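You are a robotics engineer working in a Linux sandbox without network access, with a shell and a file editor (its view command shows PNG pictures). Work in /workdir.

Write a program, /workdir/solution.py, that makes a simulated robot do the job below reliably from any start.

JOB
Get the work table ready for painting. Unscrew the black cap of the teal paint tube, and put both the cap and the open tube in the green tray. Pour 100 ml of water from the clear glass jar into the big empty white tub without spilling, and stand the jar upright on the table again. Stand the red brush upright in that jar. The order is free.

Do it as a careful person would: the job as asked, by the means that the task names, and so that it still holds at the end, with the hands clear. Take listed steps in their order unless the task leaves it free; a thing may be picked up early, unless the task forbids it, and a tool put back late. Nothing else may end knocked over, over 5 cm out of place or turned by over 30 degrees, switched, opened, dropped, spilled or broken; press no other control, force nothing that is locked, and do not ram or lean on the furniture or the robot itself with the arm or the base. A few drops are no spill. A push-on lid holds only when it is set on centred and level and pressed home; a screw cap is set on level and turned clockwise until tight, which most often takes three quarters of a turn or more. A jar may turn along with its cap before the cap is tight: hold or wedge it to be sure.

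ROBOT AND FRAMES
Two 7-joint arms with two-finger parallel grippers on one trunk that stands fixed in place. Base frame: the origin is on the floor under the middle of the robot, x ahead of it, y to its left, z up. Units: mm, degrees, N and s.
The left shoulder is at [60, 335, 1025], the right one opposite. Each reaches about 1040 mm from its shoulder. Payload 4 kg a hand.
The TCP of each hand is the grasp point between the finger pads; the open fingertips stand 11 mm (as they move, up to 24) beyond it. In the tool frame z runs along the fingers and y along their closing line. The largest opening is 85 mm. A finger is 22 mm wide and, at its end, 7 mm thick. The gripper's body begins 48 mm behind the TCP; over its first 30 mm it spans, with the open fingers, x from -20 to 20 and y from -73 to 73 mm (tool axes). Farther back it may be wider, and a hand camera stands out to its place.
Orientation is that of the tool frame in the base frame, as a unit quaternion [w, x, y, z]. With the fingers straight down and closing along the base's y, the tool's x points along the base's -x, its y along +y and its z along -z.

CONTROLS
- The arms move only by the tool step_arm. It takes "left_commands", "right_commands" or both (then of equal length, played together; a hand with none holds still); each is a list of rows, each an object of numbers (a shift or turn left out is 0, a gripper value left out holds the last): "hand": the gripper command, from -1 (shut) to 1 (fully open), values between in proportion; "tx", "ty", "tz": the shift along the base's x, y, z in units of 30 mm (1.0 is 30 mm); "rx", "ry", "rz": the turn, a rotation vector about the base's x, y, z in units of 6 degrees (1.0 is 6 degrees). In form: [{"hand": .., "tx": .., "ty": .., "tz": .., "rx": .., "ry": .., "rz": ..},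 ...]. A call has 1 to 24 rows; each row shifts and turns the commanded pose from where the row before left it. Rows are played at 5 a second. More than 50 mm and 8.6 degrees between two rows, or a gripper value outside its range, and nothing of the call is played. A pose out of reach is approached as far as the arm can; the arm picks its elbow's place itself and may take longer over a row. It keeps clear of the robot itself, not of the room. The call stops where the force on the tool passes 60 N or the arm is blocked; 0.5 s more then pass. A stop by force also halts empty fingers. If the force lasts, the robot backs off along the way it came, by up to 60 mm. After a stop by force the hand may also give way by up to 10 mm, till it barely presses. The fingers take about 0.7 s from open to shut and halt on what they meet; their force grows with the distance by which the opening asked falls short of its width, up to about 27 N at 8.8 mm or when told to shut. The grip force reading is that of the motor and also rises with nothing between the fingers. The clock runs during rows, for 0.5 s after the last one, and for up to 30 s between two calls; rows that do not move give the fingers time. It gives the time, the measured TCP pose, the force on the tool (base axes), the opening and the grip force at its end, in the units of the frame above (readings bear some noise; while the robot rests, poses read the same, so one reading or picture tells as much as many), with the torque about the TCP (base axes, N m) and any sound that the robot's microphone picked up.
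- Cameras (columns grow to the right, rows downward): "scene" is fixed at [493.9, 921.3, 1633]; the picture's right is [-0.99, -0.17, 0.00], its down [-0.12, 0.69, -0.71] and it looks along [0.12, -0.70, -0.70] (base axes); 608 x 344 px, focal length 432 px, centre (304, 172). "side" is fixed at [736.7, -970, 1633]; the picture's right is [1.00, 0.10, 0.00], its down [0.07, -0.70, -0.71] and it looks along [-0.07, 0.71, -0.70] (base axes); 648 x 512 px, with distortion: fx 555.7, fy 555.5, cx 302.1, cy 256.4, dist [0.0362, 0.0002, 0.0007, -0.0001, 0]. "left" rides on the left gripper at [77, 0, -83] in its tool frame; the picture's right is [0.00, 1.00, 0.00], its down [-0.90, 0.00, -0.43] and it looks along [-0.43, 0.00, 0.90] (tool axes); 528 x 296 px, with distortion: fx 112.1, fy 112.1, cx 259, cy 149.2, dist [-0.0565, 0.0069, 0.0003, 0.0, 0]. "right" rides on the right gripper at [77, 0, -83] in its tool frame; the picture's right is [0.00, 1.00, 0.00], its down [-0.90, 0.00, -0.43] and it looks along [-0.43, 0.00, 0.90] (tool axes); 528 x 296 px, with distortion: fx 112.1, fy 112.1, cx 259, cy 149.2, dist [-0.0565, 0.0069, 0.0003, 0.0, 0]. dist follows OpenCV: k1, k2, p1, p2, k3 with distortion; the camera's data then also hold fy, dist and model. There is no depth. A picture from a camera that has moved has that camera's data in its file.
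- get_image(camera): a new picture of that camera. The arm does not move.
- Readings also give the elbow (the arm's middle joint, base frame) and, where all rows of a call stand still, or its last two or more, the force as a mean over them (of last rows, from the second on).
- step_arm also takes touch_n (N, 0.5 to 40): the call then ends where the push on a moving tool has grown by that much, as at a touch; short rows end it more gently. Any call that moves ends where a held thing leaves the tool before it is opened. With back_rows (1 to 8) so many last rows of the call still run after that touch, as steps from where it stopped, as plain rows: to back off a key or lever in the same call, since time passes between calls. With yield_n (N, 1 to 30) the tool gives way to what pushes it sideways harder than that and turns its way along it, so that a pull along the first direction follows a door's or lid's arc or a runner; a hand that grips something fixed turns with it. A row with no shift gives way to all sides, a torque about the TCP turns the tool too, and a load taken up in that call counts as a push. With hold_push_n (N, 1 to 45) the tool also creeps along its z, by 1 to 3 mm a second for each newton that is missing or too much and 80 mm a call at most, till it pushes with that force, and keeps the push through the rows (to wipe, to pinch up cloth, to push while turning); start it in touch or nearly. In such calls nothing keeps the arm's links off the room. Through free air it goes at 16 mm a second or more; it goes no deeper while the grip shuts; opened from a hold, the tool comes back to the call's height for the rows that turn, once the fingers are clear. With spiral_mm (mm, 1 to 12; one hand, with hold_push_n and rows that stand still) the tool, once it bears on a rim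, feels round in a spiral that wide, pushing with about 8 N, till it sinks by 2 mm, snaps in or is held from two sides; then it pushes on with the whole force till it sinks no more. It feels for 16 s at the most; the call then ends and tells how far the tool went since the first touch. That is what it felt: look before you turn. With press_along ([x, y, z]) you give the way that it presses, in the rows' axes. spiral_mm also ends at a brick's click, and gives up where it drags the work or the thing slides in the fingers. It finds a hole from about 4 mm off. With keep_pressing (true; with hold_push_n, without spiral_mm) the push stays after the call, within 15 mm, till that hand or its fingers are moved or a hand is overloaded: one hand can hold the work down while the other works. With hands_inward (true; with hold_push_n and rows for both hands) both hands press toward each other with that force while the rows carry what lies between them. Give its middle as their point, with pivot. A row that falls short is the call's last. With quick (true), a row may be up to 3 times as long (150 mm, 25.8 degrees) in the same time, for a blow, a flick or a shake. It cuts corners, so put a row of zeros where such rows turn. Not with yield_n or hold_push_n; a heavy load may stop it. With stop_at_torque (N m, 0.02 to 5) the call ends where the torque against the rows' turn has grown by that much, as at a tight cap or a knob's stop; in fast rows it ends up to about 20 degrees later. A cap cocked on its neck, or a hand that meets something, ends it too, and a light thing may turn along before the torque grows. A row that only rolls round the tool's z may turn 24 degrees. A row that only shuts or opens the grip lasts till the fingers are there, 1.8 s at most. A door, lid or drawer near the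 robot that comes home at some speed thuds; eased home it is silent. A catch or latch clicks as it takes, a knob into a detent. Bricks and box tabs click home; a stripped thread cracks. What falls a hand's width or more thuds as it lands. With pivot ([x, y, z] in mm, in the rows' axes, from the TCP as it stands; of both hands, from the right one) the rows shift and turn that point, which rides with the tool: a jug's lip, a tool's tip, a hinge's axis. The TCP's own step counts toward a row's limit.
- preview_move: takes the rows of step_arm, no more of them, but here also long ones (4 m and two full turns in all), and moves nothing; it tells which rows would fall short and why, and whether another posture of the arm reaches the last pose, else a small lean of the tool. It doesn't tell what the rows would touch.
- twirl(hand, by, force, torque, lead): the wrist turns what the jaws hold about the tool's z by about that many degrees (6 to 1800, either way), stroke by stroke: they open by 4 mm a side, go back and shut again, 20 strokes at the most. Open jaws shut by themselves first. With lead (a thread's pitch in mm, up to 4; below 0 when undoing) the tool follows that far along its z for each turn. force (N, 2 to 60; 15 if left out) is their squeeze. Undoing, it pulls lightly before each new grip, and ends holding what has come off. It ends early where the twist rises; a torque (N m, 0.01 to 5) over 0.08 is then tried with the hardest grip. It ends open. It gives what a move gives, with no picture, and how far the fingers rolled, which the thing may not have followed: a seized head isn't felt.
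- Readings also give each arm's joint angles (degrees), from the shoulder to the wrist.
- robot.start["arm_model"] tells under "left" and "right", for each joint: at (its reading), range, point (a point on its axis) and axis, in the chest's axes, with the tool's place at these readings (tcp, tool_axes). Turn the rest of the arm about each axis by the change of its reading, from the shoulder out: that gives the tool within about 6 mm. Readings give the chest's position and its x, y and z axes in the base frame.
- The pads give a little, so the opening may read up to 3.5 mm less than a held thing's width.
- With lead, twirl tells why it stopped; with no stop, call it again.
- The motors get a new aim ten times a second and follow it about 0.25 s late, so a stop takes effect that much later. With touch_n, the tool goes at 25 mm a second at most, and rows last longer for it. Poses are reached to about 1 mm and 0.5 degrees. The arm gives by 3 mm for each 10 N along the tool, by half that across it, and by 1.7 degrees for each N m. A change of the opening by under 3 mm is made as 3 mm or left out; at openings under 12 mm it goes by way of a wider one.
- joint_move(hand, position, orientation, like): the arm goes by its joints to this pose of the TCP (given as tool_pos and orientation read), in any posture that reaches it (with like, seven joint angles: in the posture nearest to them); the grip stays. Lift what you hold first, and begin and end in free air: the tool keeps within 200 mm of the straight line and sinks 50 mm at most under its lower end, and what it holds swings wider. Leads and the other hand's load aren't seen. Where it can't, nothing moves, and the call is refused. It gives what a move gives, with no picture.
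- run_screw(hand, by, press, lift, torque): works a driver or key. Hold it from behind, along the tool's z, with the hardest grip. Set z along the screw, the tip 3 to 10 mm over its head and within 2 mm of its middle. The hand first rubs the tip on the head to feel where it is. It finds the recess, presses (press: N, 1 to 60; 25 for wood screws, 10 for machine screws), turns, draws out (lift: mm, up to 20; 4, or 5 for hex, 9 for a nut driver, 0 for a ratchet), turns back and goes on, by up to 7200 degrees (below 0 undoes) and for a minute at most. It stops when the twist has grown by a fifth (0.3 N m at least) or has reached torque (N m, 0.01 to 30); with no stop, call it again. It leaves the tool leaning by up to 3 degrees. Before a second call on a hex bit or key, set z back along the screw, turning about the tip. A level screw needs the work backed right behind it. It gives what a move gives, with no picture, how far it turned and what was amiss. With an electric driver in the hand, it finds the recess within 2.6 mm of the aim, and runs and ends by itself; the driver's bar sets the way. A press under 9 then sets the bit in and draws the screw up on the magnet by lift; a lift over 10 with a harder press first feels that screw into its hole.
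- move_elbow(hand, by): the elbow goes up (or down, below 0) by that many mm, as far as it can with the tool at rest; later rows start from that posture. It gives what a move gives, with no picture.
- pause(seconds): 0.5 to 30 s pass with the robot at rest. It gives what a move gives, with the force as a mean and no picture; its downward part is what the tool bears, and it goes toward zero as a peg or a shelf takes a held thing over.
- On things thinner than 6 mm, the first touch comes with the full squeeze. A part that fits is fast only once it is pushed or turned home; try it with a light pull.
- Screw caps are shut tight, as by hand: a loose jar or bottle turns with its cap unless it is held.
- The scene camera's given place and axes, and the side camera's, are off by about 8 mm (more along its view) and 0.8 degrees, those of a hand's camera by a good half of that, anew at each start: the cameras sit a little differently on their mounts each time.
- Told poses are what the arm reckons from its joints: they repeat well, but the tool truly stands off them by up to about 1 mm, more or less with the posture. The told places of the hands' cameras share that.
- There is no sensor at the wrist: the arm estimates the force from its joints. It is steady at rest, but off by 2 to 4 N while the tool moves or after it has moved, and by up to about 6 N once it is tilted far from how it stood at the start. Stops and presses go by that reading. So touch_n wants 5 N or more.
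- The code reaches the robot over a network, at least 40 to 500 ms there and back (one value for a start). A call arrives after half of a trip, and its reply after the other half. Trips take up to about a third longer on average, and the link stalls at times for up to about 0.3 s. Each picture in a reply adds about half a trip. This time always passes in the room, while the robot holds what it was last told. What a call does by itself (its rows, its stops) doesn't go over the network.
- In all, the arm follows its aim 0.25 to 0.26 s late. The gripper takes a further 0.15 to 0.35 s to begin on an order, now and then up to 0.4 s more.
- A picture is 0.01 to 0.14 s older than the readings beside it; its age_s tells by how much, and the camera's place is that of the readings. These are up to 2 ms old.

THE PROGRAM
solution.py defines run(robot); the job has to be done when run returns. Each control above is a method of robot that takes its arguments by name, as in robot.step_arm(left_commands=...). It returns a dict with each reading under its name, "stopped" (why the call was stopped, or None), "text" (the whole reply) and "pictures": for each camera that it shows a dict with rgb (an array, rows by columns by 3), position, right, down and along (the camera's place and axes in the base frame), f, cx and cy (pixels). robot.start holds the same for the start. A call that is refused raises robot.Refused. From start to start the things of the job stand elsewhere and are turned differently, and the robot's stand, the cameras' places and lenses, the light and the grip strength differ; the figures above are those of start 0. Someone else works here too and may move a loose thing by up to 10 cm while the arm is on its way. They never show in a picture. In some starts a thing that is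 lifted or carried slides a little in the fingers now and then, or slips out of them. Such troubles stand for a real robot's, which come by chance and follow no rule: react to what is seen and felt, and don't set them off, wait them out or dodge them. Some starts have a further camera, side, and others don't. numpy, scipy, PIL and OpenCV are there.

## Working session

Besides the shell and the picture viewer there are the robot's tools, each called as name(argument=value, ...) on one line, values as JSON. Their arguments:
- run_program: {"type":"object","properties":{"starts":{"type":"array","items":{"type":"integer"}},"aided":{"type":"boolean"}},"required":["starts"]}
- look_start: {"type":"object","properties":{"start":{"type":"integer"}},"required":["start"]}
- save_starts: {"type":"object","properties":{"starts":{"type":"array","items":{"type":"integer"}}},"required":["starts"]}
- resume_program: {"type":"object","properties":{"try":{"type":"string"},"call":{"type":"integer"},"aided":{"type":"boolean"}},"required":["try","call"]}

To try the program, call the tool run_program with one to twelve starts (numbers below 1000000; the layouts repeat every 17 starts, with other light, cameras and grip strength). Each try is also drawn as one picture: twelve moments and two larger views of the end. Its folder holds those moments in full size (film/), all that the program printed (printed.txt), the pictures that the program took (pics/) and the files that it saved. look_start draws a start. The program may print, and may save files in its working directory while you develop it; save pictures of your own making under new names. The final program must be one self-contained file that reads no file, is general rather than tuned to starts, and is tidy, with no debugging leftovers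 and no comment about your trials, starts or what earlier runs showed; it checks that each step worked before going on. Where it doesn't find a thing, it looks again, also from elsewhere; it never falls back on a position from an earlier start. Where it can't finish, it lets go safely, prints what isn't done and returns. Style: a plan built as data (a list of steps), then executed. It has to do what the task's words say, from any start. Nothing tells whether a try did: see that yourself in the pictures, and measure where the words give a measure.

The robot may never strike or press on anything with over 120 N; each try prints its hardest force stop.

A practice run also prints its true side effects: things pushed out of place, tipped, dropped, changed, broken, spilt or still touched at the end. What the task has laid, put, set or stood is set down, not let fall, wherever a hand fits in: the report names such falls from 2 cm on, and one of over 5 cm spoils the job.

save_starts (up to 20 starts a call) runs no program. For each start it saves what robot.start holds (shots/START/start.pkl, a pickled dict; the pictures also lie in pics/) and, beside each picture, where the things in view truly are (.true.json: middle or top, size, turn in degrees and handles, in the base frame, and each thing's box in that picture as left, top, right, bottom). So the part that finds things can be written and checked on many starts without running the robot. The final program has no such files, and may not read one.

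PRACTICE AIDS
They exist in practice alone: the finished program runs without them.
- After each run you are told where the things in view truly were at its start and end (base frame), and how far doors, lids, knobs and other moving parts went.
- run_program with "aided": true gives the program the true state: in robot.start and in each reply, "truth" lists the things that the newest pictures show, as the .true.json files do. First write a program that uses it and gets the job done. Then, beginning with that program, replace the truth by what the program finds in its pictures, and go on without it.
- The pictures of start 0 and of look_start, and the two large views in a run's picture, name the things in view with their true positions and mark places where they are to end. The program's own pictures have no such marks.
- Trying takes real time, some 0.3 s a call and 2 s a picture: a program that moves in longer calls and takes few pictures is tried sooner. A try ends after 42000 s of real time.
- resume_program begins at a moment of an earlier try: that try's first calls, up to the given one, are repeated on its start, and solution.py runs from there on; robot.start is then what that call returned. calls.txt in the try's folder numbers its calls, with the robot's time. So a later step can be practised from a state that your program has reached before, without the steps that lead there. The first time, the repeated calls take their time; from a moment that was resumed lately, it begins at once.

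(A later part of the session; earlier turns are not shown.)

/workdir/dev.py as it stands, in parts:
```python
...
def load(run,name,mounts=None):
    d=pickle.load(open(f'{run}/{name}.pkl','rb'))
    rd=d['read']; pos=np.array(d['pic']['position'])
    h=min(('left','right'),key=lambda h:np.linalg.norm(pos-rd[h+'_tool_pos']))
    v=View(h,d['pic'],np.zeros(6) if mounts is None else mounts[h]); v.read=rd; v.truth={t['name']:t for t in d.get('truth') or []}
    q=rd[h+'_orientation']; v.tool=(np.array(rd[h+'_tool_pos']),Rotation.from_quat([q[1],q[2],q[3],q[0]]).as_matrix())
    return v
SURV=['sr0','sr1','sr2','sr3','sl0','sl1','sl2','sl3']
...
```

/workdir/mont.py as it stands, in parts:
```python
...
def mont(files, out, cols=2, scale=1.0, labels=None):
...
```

View /workdir/v/a.png

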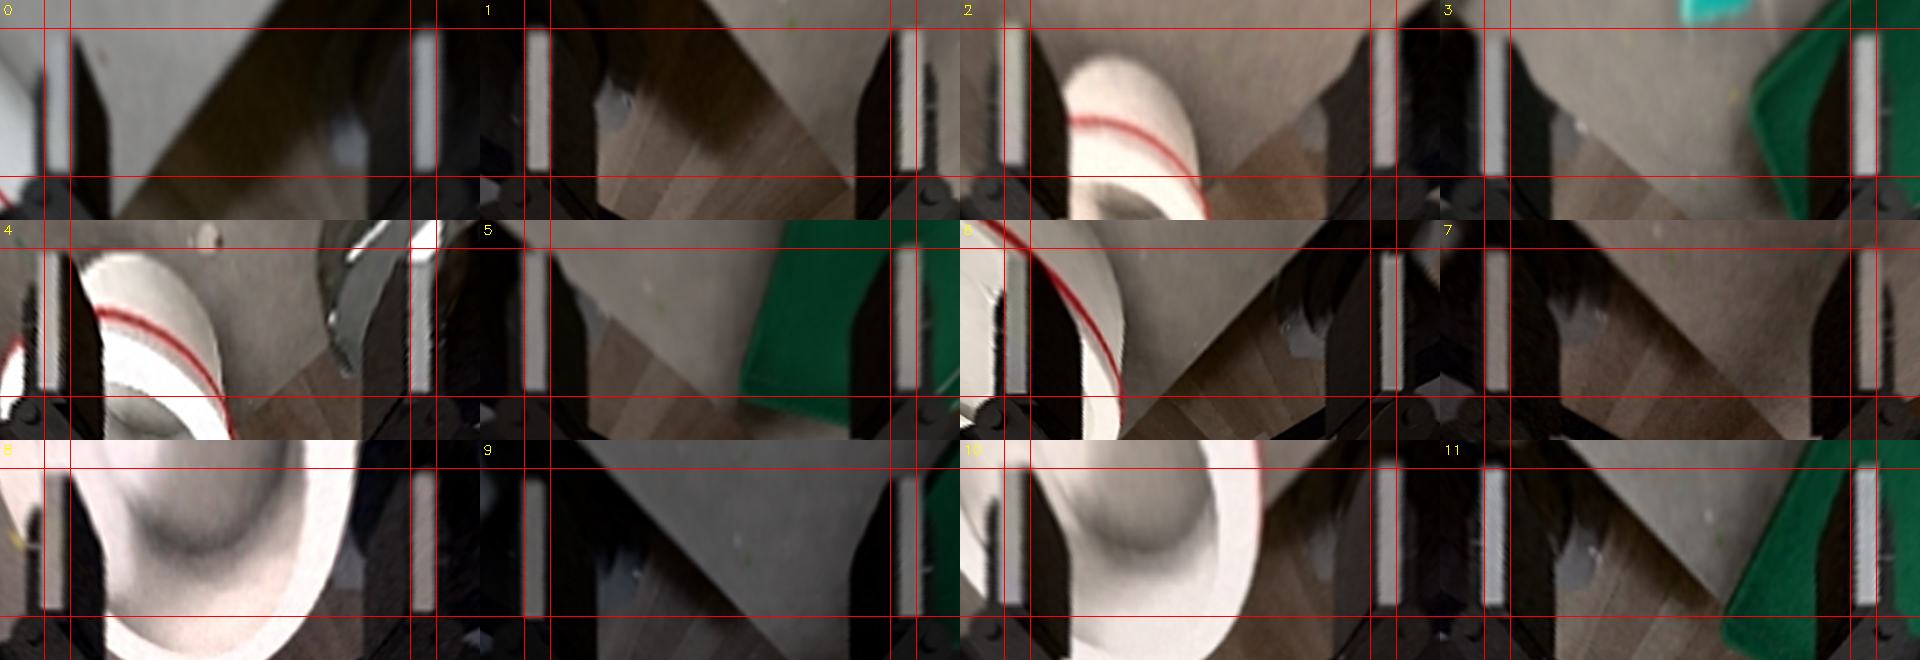

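```bash
cd /workdir && ls && ls src runs && cat src/a_geom.py src/b_view.py
```

```text
base0.py
crops.py
dev.py
kin.py
mont.py
pics
runs
shots
solution.py
src
start0
t1.py
t2.py
v
runs:
002_start0
003_start0
004_start0
005_start0
006_start0
007_start0
007_start20
007_start21
007_start23
007_start27
007_start30

src:
a_geom.py
b_view.py
"""Gets the work table ready for painting: opens the teal tube, pours 100 ml, stands the brush in the jar."""
import cv2
import numpy as np
from scipy.optimize import brentq, least_squares
from scipy.spatial.transform import Rotation

UP = np.array([0.0, 0.0, 1.0])
HANDS = ("left", "right")
TABLE = 740.0


def unit(v):
    v = np.asarray(v, float)
    return v / np.linalg.norm(v, axis=-1, keepdims=True)


def turn(axis, degrees):
    return cv2.Rodrigues(unit(axis) * np.radians(degrees))[0]


def level(heading):
    """The level unit vector that points along a heading."""
    return np.array([np.cos(np.radians(heading)), np.sin(np.radians(heading)), 0.0])


def heading_of(v):
    return float(np.degrees(np.arctan2(v[1], v[0])))


def wrap(degrees):
    return (degrees + 180.0) % 360.0 - 180.0


def at(xy, z):
    return np.array([xy[0], xy[1], z], float)


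def attitude(heading, tilt):
    """Tool axes: fingers swung up from straight down by tilt towards heading, the camera on that side."""
    return turn(UP, heading) @ turn([0, 1, 0], -tilt) @ np.diag([1.0, -1.0, -1.0])


def ring(centre, radius, angles):
    return centre + radius * np.stack([np.cos(angles), np.sin(angles), 0 * angles], -1)


# ---------------------------------------------------------------- pictures

class View:
    """A picture of a hand camera, with the camera's model corrected by its mount error."""

    def __init__(self, hand, picture, mount=np.zeros(6)):
        self.hand = hand
        self.rgb = np.asarray(picture["rgb"]).astype(np.float32)
        self.told_place = np.array(picture["position"], float)
        self.told_axes = Rotation.from_matrix(
            np.array([picture["right"], picture["down"], picture["along"]], float).T).as_matrix()
        self.focal = np.array([picture["f"], picture.get("fy", picture["f"])], float)
        self.centre = np.array([picture["cx"], picture["cy"]], float) - 0.5
        self.dist = np.array(picture.get("dist", np.zeros(5)), float)
        self.mount(mount)

    def mount(self, error):
        self.place = self.told_place + self.told_axes @ error[:3]
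        self.axes = self.told_axes @ cv2.Rodrigues(np.radians(error[3:]))[0]

    def _distort(self, p):
        k1, k2, p1, p2, k3 = self.dist
        x, y = p[..., 0], p[..., 1]
        r2 = x * x + y * y
        k = 1 + r2 * (k1 + r2 * (k2 + r2 * k3))
        return np.stack([x * k + 2 * p1 * x * y + p2 * (r2 + 2 * x * x),
                         y * k + p1 * (r2 + 2 * y * y) + 2 * p2 * x * y], -1)

    def project(self, points):
        c = (np.asarray(points, float) - self.place) @ self.axes
        flat = np.clip(c[..., :2] / np.maximum(c[..., 2:], 1e-3), -5, 5)
        return self._distort(flat) * self.focal + self.centre

    def bearings(self, pixels):
        """Unit vectors towards pixels, in the camera's own axes."""
        seen = (np.asarray(pixels, float) - self.centre) / self.focal
        p = seen.copy()
        for _ in range(25):
            p += 0.7 * (seen - self._distort(p))
        return unit(np.concatenate([p, np.ones_like(p[..., :1])], -1))

    def rays(self, pixels):
        return self.bearings(pixels) @ self.axes.T

    def on_plane(self, pixels, z):
        d = self.rays(pixels)
        return self.place + d * ((z - self.place[2]) / np.minimum(d[..., 2], -1e-3))[..., None]

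    def inside(self, pixels):
        h, w = self.rgb.shape[:2]
        return (pixels[..., 0] > 2) & (pixels[..., 0] < w - 3) & (pixels[..., 1] > 2) & (pixels[..., 1] < h - 3)

    def free(self, pixels):
        """Whether pixels lie in the picture and clear of the camera's own open gripper."""
        x, y = np.moveaxis((pixels - self.centre) / self.focal, -1, 0)
        edge = np.interp(np.abs(x), [0.0, 0.17, 0.2, 0.55, 1.0, 1.9], [0.6, 0.6, 0.08, 0.08, 0.35, 1.35])
        return self.inside(pixels) & (y < edge)

    def sample(self, pixels, image=None):
        image = self.rgb if image is None else image
        flat = np.asarray(pixels, np.float32).reshape(-1, 2)
        padded = np.zeros((-(-len(flat) // 1024) * 1024, 2), np.float32)
        padded[:len(flat)] = flat
        values = cv2.remap(image, padded.reshape(-1, 1024, 2), None, cv2.INTER_CUBIC, borderMode=cv2.BORDER_REPLICATE)
        return values.reshape(len(padded), -1)[:len(flat)].reshape(pixels.shape[:-1] + image.shape[2:])


class Plan:
    """A grid on the table; pictures are laid on it as seen from above."""

    def __init__(self, low, high, step):
        self.low, self.step = np.array(low, float), step
        self.xy = np.stack(np.meshgrid(np.arange(low[0], high[0], step), np.arange(low[1], high[1], step)), -1)

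    def points(self, z):
        return np.concatenate([self.xy, np.full_like(self.xy[..., :1], z)], -1)

    def place(self, cells):
        return self.low + self.step * np.asarray(cells, float)

    def lay(self, view, z, steepest=65.0):
        """The picture on the plane at height z, and the cells that it shows well."""
        points = self.points(z)
        pixels = view.project(points)
        steep = unit(view.place - points)[..., 2] > np.cos(np.radians(steepest))
        return view.sample(pixels), view.free(pixels) & steep


def peak(values, k):
    """The place of a maximum between samples."""
    a, b, c = values[k - 1], values[k], values[k + 1]
    return k + 0.5 * (a - c) / min(a - 2 * b + c, -1e-9)


def matches(views):
    """Spots on the table that two views share: (view, view, pixel, pixel)."""
    plan, half, reach = Plan((330, -620), (1150, 620), 2.5), 7, 14
    laid = []
    for view in views:
        image, good = plan.lay(view, TABLE + 15, 58.0)
        image = cv2.GaussianBlur(image, (0, 0), 0.8)
        laid.append((image, cv2.erode(good.astype(np.uint8), np.ones((2 * half + 1,) * 2), borderValue=0)))
    found = []
    for i, (first, good_first) in enumerate(laid):
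        grey = np.sqrt(np.maximum(first.mean(2), 1))
        corners = cv2.goodFeaturesToTrack(grey, 160, 0.002, 6, mask=good_first, blockSize=7)
        for x, y in ([] if corners is None else corners[:, 0].astype(int)):
            patch = first[y - half:y + half + 1, x - half:x + half + 1]
            x0, y0 = max(x - half - reach, 0), max(y - half - reach, 0)
            for j, (second, good_second) in enumerate(laid):
                if j == i or not good_second[y, x]:
                    continue
                score = cv2.matchTemplate(second[y0:y + half + reach + 1, x0:x + half + reach + 1], patch,
                                          cv2.TM_CCOEFF_NORMED)
                v, u = np.unravel_index(score.argmax(), score.shape)
                if score[v, u] < 0.85 or not (0 < u < score.shape[1] - 1 and 0 < v < score.shape[0] - 1):
                    continue
                other = (x0 + half + peak(score[v], u), y0 + half + peak(score[:, u], v))
                found.append((i, j, views[i].project(at(plan.place((x, y)), TABLE + 15)),
                              views[j].project(at(plan.place(other), TABLE + 15))))
    return found


def calibrate(views):
    """Finds how each hand camera really sits on its mount: rays to the same spot have to meet, most on the table."""
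    found = matches(views)
    errors, usual = np.zeros(12), np.tile([4, 4, 8, 0.5, 0.5, 0.5], 2)
    if len(found) < 100:
        return dict(zip(HANDS, errors.reshape(2, 6))), 0
    index = np.array([m[:2] for m in found])
    bearings = np.array([m[2:] for m in found])
    bearings = np.concatenate([bearings, bearings[..., :1]], -1)
    for n, view in enumerate(views):
        bearings[index == n] = view.bearings(bearings[index == n][:, :2])

    def meeting(errors):
        """Per match: by how many pixels the rays miss, the height at which they meet, and its pixels per mm."""
        for view in views:
            view.mount(errors.reshape(2, 6)[HANDS.index(view.hand)])
        places = np.array([v.place for v in views])[index]
        a, b = np.einsum("nkij,nkj->kni", np.array([v.axes for v in views])[index], bearings)
        base, normal = places[:, 1] - places[:, 0], np.cross(a, b)
        spread = np.hypot(np.linalg.norm(np.cross(base, a), axis=1), np.linalg.norm(np.cross(base, b), axis=1))
        sine = np.linalg.norm(normal, axis=1) + 1e-6
        height = places[:, 0, 2] + a[:, 2] * (np.cross(base, b) * normal).sum(1) / sine ** 2
        focal = views[0].focal[0]
        return -focal * (base * normal).sum(1) / spread, height, focal * sine / 450

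    def residuals(errors, on_table):
        miss, height, gain = meeting(errors)
        return np.r_[miss, ((height - TABLE) * gain)[on_table], 0.3 * errors / usual]

    on_table = np.zeros(len(found), bool)
    for scale, band in ((1.5, 0), (0.5, 7), (0.3, 4), (0.25, 3), (0.25, 0)):
        errors = least_squares(residuals, errors, loss="cauchy", f_scale=scale, x_scale=usual, args=(on_table,)).x
        miss, height, gain = meeting(errors)
        on_table = (np.abs(height - TABLE) < band) & (np.abs(miss) < 0.6) & (gain > 0.06)
    return dict(zip(HANDS, errors.reshape(2, 6))), int((np.abs(miss) < 0.5).sum())
```

```bash
cd /workdir && cat dev.py base0.py kin.py mont.py t2.py && cat solution.py | tail -80
```

```text
import glob, pickle, time, json, os, sys
exec(''.join(open(f).read() for f in sorted(glob.glob('/workdir/src/*.py'))))
np.set_printoptions(precision=2, suppress=True, linewidth=170)
from mont import mont
def load(run,name,mounts=None):
    d=pickle.load(open(f'{run}/{name}.pkl','rb'))
    rd=d['read']; pos=np.array(d['pic']['position'])
    h=min(('left','right'),key=lambda h:np.linalg.norm(pos-rd[h+'_tool_pos']))
    v=View(h,d['pic'],np.zeros(6) if mounts is None else mounts[h]); v.read=rd; v.truth={t['name']:t for t in d.get('truth') or []}
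    q=rd[h+'_orientation']; v.tool=(np.array(rd[h+'_tool_pos']),Rotation.from_quat([q[1],q[2],q[3],q[0]]).as_matrix())
    return v
SURV=['sr0','sr1','sr2','sr3','sl0','sl1','sl2','sl3']
def bgr(v,g=1.0): return (255*(np.clip(v.rgb[...,::-1],0,255)/255)**g).astype(np.uint8)
def zoom(v,c,r,k,curves=(),g=1.0):
    x,y=int(c[0]),int(c[1]); rx,ry=(r,r) if np.isscalar(r) else r
    im=cv2.copyMakeBorder(bgr(v,g),300,300,300,300,cv2.BORDER_CONSTANT)[y-ry+300:y+ry+300,x-rx+300:x+rx+300]
    im=cv2.resize(im,None,fx=k,fy=k,interpolation=cv2.INTER_CUBIC)
    cols=[(0,0,255),(0,255,0),(255,128,0),(0,255,255),(255,0,255)]
    for n,px in enumerate(curves):
        for p in np.reshape(px,(-1,2)):
            q=(p-[x-rx,y-ry]+0.5)*k-0.5
            if np.isfinite(q).all() and abs(q).max()<5000: cv2.circle(im,(int(round(q[0])),int(round(q[1]))),1,cols[n%5],-1)
    return im
import numpy as np, cv2, time, pickle
from scipy.spatial.transform import Rotation as Rot
np.set_printoptions(precision=2, suppress=True, linewidth=160)
def q2R(q): return Rot.from_quat([q[1],q[2],q[3],q[0]]).as_matrix()
def R2q(R):
    q=Rot.from_matrix(R).as_quat(); return [float(q[3]),float(q[0]),float(q[1]),float(q[2])]
def unit(v):
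    v=np.asarray(v,float); return v/np.linalg.norm(v)
def rot(axis,deg): return Rot.from_rotvec(unit(axis)*np.radians(deg)).as_matrix()
def hand_R(heading,tilt,roll=0):
    """heading: where the camera side / fingers point; tilt from straight down"""
    R0=np.array([[1,0,0],[0,-1,0],[0,0,-1.]])
    return rot([0,0,1],heading)@rot([0,1,0],-tilt)@R0@rot([0,0,1],roll)
class Bot:
    def __init__(s,robot):
        s.r=robot; s.last=robot.start; s.n=0
    def pose(s,h): return np.array(s.last[h+'_tool_pos'],float), q2R(s.last[h+'_orientation'])
    def show(s,tag,h):
        l=s.last
        print(tag,h,'t',l['t'],l[h+'_tool_pos'],l[h+'_orientation'],'F',l[h+'_ft_force'],'T',l[h+'_wrist_torque'],'w',l[h+'_gripper_width'],'g',l[h+'_grasp_force'],'q',l[h+'_joint angles'],'stop',l['stopped'],'pics',list(l.get('pictures',{})))
    def move(s,h,p,R,v=40,w=7,hand=None,**kw):
        p0,R0=s.pose(h); d=np.array(p,float)-p0; rv=np.degrees(Rot.from_matrix(R@R0.T).as_rotvec())
        n=int(max(1,np.ceil(max(np.linalg.norm(d)/v,np.linalg.norm(rv)/w))))
        row=dict(tx=d[0]/n/30,ty=d[1]/n/30,tz=d[2]/n/30,rx=rv[0]/n/6,ry=rv[1]/n/6,rz=rv[2]/n/6)
        row={k:float(x) for k,x in row.items()}
        if hand is not None: row['hand']=hand
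        while n>0:
            k=min(n,24); n-=k
            s.last=s.r.step_arm(**{h+'_commands':[row]*k},**kw)
            if s.last['stopped']: break
        return s.last
    def jmove(s,h,p,R,like=None):
        kw={} if like is None else dict(like=[float(x) for x in like])
        s.last=s.r.joint_move(hand=h,position=[float(x) for x in p],orientation=R2q(R),**kw); return s.last
    def snap(s,cam,name):
        r=s.r.get_image(camera=cam); p=r['pictures'][cam]
        pickle.dump(dict(pic=p,read={k:v for k,v in s.last.items() if k not in('pictures','arm_model')},truth=r.get('truth')),open(name+'.pkl','wb'))
        cv2.imwrite(name+'.png',p['rgb'][...,::-1]); return r
def T(r,name):
    for t in r.get('truth') or []:
        if t['name']==name: return {k:v for k,v in t.items() if k in('centre','yaw','tilt')}
def grip(b,h,w,n=1):
    b.last=b.r.step_arm(**{h+'_commands':[dict(hand=float(np.clip(w/42.5-1,-1,1)))]*n}); b.show('grip %g'%w,h)
def truth(b,cam,name,*names):
    r=b.snap(cam,name)
    print('   ',name,[(n,T(r,n)) for n in names])
    return r
def _show(s,tag,h):
    l=s.last
    print(tag,h,l[h+'_tool_pos'],'F',l[h+'_ft_force'],'w',l[h+'_gripper_width'],'g',l[h+'_grasp_force'],'q',np.round(l[h+'_joint angles']).astype(int),l['stopped'] or '')
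Bot.show=_show
CAM_P=np.array([77,0,-83.]); CAM_R=np.array([[0,1,0],[-0.9026,0,-0.4305],[-0.4305,0,0.9026]]).T
def cam_pose(eye,heading,down):
    """tool pose that puts the camera at eye, looking along heading, 'down' degrees below level"""
    R=hand_R(heading,90-down+25.5); return np.array(eye,float)-R@CAM_P,R
def glide(b,goals,v=45,w=8,hand=None,**kw):
    """goals: {hand:(p,R)}"""
    D={}
    for h,(p,R) in goals.items():
        p0,R0=b.pose(h); D[h]=(np.array(p,float)-p0,np.degrees(Rot.from_matrix(R@R0.T).as_rotvec()))
    need=max(max(np.linalg.norm(d)/v,np.linalg.norm(r)/w) for d,r in D.values())
    n=int(np.ceil(need))+1
    s=np.ones(n); s[0]=s[-1]=0.5; s/=s.sum()
    rows={h+'_commands':[dict(zip(('tx','ty','tz','rx','ry','rz'),map(float,np.r_[d/30,r/6]*k)),**({} if hand is None else dict(hand=hand))) for k in s] for h,(d,r) in D.items()}
    for i in range(0,n,24):
        b.last=b.r.step_arm(**{k:x[i:i+24] for k,x in rows.items()},**kw)
        if b.last['stopped']: print('STOP',b.last['stopped']); break
from base0 import *
class Kin:
    def __init__(s,start,h):
        m=start['arm_model'][h]; s.at=np.array(m['at']); s.rng=np.array(m['range'])
        o=np.array(start['chest position']); s.P=np.array(m['point'])+o; s.A=np.array([unit(a) for a in m['axis']])
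        s.tcp=np.array(m['tcp'])+o; s.R=Rot.from_matrix(np.array(m['tool_axes']).T).as_matrix()
    def fk(s,q):
        R=np.eye(3); t=np.zeros(3); P=[];A=[]
        for i in range(7):
            P.append(R@s.P[i]+t); A.append(R@s.A[i])
            Ri=cv2.Rodrigues(s.A[i]*np.radians(q[i]-s.at[i]))[0]
            t=t+R@(s.P[i]-Ri@s.P[i]); R=R@Ri
        return R@s.tcp+t,R@s.R,np.array(P),np.array(A)
    def ik(s,p,R,q0,it=100,pref=None):
        q=np.array(q0,float)
        for k in range(it):
            x,Rx,P,A=s.fk(q)
            e=np.r_[p-x,300*cv2.Rodrigues(R@Rx.T)[0].ravel()]
            if np.linalg.norm(e)<0.2 and (pref is None or k>30): break
            J=np.vstack([np.cross(A,x-P).T,300*A.T])
            Ji=J.T@np.linalg.inv(J@J.T+100*np.eye(6))
            dq=np.degrees(Ji@e)
            if pref is not None and k<30: dq+=0.3*(np.eye(7)-Ji@J)@(pref-q)
            dq*=min(1,10/max(1e-9,np.abs(dq).max()))
            q=np.clip(q+dq,s.rng[:,0],s.rng[:,1])
        return q,np.linalg.norm(e),P
if __name__=='__main__':
    st=pickle.load(open('shots/0/start.pkl','rb'))
    K={h:Kin(st,h) for h in('left','right')}
    print(K['right'].fk([-39.8, 90.4, -70.2, 109.6, -6.0, -6.2, 101.4])[:3])
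    def path(h,wps,q):
        k=K[h]; p,R=k.fk(q)[:2]
        for (p1,R1) in wps:
            rv=Rot.from_matrix(R1@R.T).as_rotvec(); worst=0
            for a in np.linspace(0,1,15)[1:]:
                q,e,P=k.ik(p+(np.array(p1)-p)*a,Rot.from_rotvec(rv*a).as_matrix()@R,q); worst=max(worst,e)
            p,R=np.array(p1,float),R1
            print(h,p1,q.round(0),round(worst,1),'elbow',P[3].round(0),'wrist',P[5].round(0))
        return q
    q=path('right',[([560,-150,1000],hand_R(180,0)),([560,-150,1000],hand_R(90,0)),([560,-150,1000],hand_R(0,0)),([560,-150,900],hand_R(45,10)),([560,-150,900],hand_R(65,70)),([600,-60,830],hand_R(65,70))],K['right'].at)
    print()
    q=path('right',[([560,-150,1000],hand_R(45,0)),([610,-100,766],hand_R(45,35)),([500,-80,950],hand_R(90,55)),([800,-330,770],hand_R(0,35)),([394,-150,800],hand_R(90,75)),([394,-48,800],hand_R(90,75)),([438,331,980],hand_R(65,75))],K['right'].at)
    q=path('left',[([500,200,1050],hand_R(-90,0)),([500,60,1000],hand_R(-90,70)),([730,-210,770],hand_R(-40,45)),([650,-340,770],hand_R(-48,45))],K['left'].at)
import sys, cv2, numpy as np
def mont(files, out, cols=2, scale=1.0, labels=None):
    ims=[cv2.imread(f) if isinstance(f,str) else f for f in files]
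    ims=[cv2.resize(i,None,fx=scale,fy=scale,interpolation=cv2.INTER_CUBIC) for i in ims]
    h=max(i.shape[0] for i in ims); w=max(i.shape[1] for i in ims)
    rows=(len(ims)+cols-1)//cols
    M=np.zeros((rows*h,cols*w,3),np.uint8)
    for k,i in enumerate(ims):
        r,c=divmod(k,cols)
        M[r*h:r*h+i.shape[0],c*w:c*w+i.shape[1]]=i
        lab=labels[k] if labels else (files[k][-28:] if isinstance(files[k],str) else str(k))
        cv2.putText(M,lab,(c*w+3,r*h+14),cv2.FONT_HERSHEY_SIMPLEX,0.45,(0,255,255),1)
    cv2.imwrite(out,M)
if __name__=='__main__':
    mont(sys.argv[4:],sys.argv[1],int(sys.argv[2]),float(sys.argv[3]))
from dev import *
ims=[]
for run in sorted(glob.glob('runs/007*')):
    vs=[load(run,n) for n in SURV]; t=time.time()
    m,n=calibrate(vs); print(run,n,m,round(time.time()-t,1))
    pickle.dump(m,open(run+'/mounts.pk','wb'))
    for h in('left','right'):
        m2,n2=calibrate([load(run,n) for n in SURV if n[1]==h[0]]); print('    ',n2,m2[h])
    hs=[]
    for i,j,a,b in matches(vs):
        A,B=vs[i].rays(a),vs[j].rays(b); base=vs[j].place-vs[i].place; nrm=np.cross(A,B)
        if np.linalg.norm(nrm)>0.3 and abs(base@unit(nrm))<1.5: hs.append(vs[i].place[2]+A[2]*(np.cross(base,B)@nrm)/(nrm@nrm))
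    print('    ',np.histogram(hs,np.arange(730.5,752))[0],np.histogram(hs,np.arange(787.5,803))[0])
    # grey pad strips: centroid intersected with tool plane x=11
    for n in('sl2','sr2'):
        v=load(run,n,m); p,R=v.tool
        g=np.stack(np.meshgrid(np.arange(-60,60,.25),np.arange(15,-40,-.25)),-1)
        P=p+11*R[:,0]+g[...,:1]*R[:,1]+g[...,1:]*R[:,2]
        im=np.clip(v.sample(v.project(P))[...,::-1],0,255).astype(np.uint8).copy()
        for y in(-49,-42.5,42.5,49): cv2.line(im,(int((y+60)*4),0),(int((y+60)*4),220),(0,0,255),1)
        for z in(8,-29): cv2.line(im,(0,int((15-z)*4)),(480,int((15-z)*4)),(0,0,255),1)
        ims.append(im)
mont(ims,'v/a.png',4)
    """heading: where the camera side / fingers point; tilt from straight down"""
    R0=np.array([[1,0,0],[0,-1,0],[0,0,-1.]])
    return rot([0,0,1],heading)@rot([0,1,0],-tilt)@R0@rot([0,0,1],roll)
class Bot:
    def __init__(s,robot):
        s.r=robot; s.last=robot.start; s.n=0
    def pose(s,h): return np.array(s.last[h+'_tool_pos'],float), q2R(s.last[h+'_orientation'])
    def show(s,tag,h):
        l=s.last
        print(tag,h,'t',l['t'],l[h+'_tool_pos'],l[h+'_orientation'],'F',l[h+'_ft_force'],'T',l[h+'_wrist_torque'],'w',l[h+'_gripper_width'],'g',l[h+'_grasp_force'],'q',l[h+'_joint angles'],'stop',l['stopped'],'pics',list(l.get('pictures',{})))
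    def move(s,h,p,R,v=40,w=7,hand=None,**kw):
        p0,R0=s.pose(h); d=np.array(p,float)-p0; rv=np.degrees(Rot.from_matrix(R@R0.T).as_rotvec())
        n=int(max(1,np.ceil(max(np.linalg.norm(d)/v,np.linalg.norm(rv)/w))))
        row=dict(tx=d[0]/n/30,ty=d[1]/n/30,tz=d[2]/n/30,rx=rv[0]/n/6,ry=rv[1]/n/6,rz=rv[2]/n/6)
        row={k:float(x) for k,x in row.items()}
        if hand is not None: row['hand']=hand
        while n>0:
            k=min(n,24); n-=k
            s.last=s.r.step_arm(**{h+'_commands':[row]*k},**kw)
            if s.last['stopped']: break
        return s.last
    def jmove(s,h,p,R,like=None):
        kw={} if like is None else dict(like=[float(x) for x in like])
        s.last=s.r.joint_move(hand=h,position=[float(x) for x in p],orientation=R2q(R),**kw); return s.last
    def snap(s,cam,name):
        r=s.r.get_image(camera=cam); p=r['pictures'][cam]
        pickle.dump(dict(pic=p,read={k:v for k,v in s.last.items() if k not in('pictures','arm_model')},truth=r.get('truth')),open(name+'.pkl','wb'))
        cv2.imwrite(name+'.png',p['rgb'][...,::-1]); return r
def T(r,name):
    for t in r.get('truth') or []:
        if t['name']==name: return {k:v for k,v in t.items() if k in('centre','yaw','tilt')}
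def grip(b,h,w,n=1):
    b.last=b.r.step_arm(**{h+'_commands':[dict(hand=float(np.clip(w/42.5-1,-1,1)))]*n}); b.show('grip %g'%w,h)
def truth(b,cam,name,*names):
    r=b.snap(cam,name)
    print('   ',name,[(n,T(r,n)) for n in names])
    return r
def _show(s,tag,h):
    l=s.last
    print(tag,h,l[h+'_tool_pos'],'F',l[h+'_ft_force'],'w',l[h+'_gripper_width'],'g',l[h+'_grasp_force'],'q',np.round(l[h+'_joint angles']).astype(int),l['stopped'] or '')
Bot.show=_show
CAM_P=np.array([77,0,-83.]); CAM_R=np.array([[0,1,0],[-0.9026,0,-0.4305],[-0.4305,0,0.9026]]).T
def cam_pose(eye,heading,down):
    """tool pose that puts the camera at eye, looking along heading, 'down' degrees below level"""
    R=hand_R(heading,90-down+25.5); return np.array(eye,float)-R@CAM_P,R
def glide(b,goals,v=45,w=8,hand=None,**kw):
    """goals: {hand:(p,R)}"""
    D={}
    for h,(p,R) in goals.items():
        p0,R0=b.pose(h); D[h]=(np.array(p,float)-p0,np.degrees(Rot.from_matrix(R@R0.T).as_rotvec()))
    need=max(max(np.linalg.norm(d)/v,np.linalg.norm(r)/w) for d,r in D.values())
    n=int(np.ceil(need))+1
    s=np.ones(n); s[0]=s[-1]=0.5; s/=s.sum()
    rows={h+'_commands':[dict(zip(('tx','ty','tz','rx','ry','rz'),map(float,np.r_[d/30,r/6]*k)),**({} if hand is None else dict(hand=hand))) for k in s] for h,(d,r) in D.items()}
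    for i in range(0,n,24):
        b.last=b.r.step_arm(**{k:x[i:i+24] for k,x in rows.items()},**kw)
        if b.last['stopped']: print('STOP',b.last['stopped']); break
def run(robot):
    b=Bot(robot)
    pickle.dump(robot.start,open('start.pkl','wb'))
    tr={t['name']:t for t in robot.start['truth']}
    views=[((580,190,1010),140,0),((520,230,1000),85,50),((500,180,1000),40,20),((540,170,1000),-15,25)]
    for i,(p,h,t) in enumerate(views):
        glide(b,{'right':((p[0],-p[1],p[2]),hand_R(h,t)),'left':(p,hand_R(-h,t))})
        b.snap('right','sr%d'%i); b.snap('left','sl%d'%i)
    br=np.array(tr['flat brush']['centre']); R=hand_R(-20,60); f=rot([0,0,1],-20)[:,0]
    c=np.array(tr['paint tube']['centre']); d=unit([1,1,0]); Rt=hand_R(45,20)
    glide(b,{'left':(br+[0,0,100]-130*f,R),'right':(c+40*d+[0,0,12]-100*Rt[:,2],Rt)}); b.snap('left','brush0'); b.snap('right','tube0')
    glide(b,{'left':(br+[0,0,80]-60*f,R)}); b.snap('left','brush1')
    glide(b,{'left':((420,450,1150),hand_R(-20,50)),'right':((500,-200,1000),hand_R(60,30))})
    j=np.array(tr['rinsing jar']['centre']); j[2]=788
    hd=float(np.interp(j[0],[400,640],[85,52])); f=rot([0,0,1],hd)[:,0]
    b.jmove('right',j-130*f+[0,0,200],hand_R(hd,72),like=[10,40,0,125,60,-70,0]); b.show('jm','right'); b.snap('right','jar0')
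    glide(b,{'right':(j-90*f+[0,0,75],hand_R(hd,72))}); b.snap('right','jar1')
    glide(b,{'right':(j-130*f+[0,0,0],hand_R(hd,72))}); b.snap('right','jar2')
    glide(b,{'right':(j-70*f,hand_R(hd,72))},v=30); b.snap('right','jar3')
    glide(b,{'right':(j-4*f,hand_R(hd,72))},v=15); b.snap('right','jar4'); b.show('at','right')
    grip(b,'right',0); b.snap('right','jar5')
    glide(b,{'right':(j-4*f+[0,0,30],hand_R(hd,72))},v=10); b.snap('right','jar6')
    glide(b,{'right':(j-4*f+[0,0,200],hand_R(hd,72))},v=25); b.snap('right','jar7'); b.show('up','right')
```

```bash
cd /workdir && cat > t3.py <<'E'
from dev import *
for run in ['runs/007_start0','runs/007_start21','runs/007_start30']:
    mont([f'{run}/{n}.png' for n in SURV],'v/s_%s.png'%run[-2:].strip('t'),3)
    print(run); st=pickle.load(open(run+'/start.pkl','rb'))
    for t in st['truth']: 
        if run.endswith('t0'): print('  ',{k:v for k,v in t.items() if k not in('box',)})
E
python3 t3.py | cut -c1-260; ls v | head -50
```

```text
runs/007_start0
   {'name': 'paint tube', 'centre': [637.0, -127.0, 754.0], 'size': [38.0, 55.0, 149.0], 'yaw': 90.0, 'tilt': 85, 'foot_top_z': [726.0, 781.0]}
   {'name': 'letter tray', 'centre': [830.0, -310.0, 757.0], 'size': [300.0, 250.0, 35.0], 'yaw': 90.0, 'tilt': 0, 'foot_top_z': [740.0, 775.0]}
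   {'name': 'rinsing jar', 'centre': [639.0, 29.0, 790.0], 'size': [80.0, 78.0, 100.0], 'yaw': 139.0, 'tilt': 0, 'foot_top_z': [740.0, 840.0]}
   {'name': 'mixing tub', 'centre': [586.0, 449.0, 819.0], 'size': [178.0, 174.0, 158.0], 'yaw': -42.0, 'tilt': 0, 'foot_top_z': [740.0, 898.0]}
   {'name': 'work table', 'top': [850.0, 0.0, 740.0], 'size': [740.0, 1160.0], 'yaw': 0.0}
   {'name': 'flat brush', 'centre': [921.0, 70.0, 855.0], 'size': [14.0, 10.0, 216.0], 'yaw': 110.0, 'tilt': 8, 'foot_top_z': [748.0, 963.0]}
runs/007_start21
runs/007_start30
a.png
b.png
c.png
d.png
s_0.png
s_21.png
s_30.png
```

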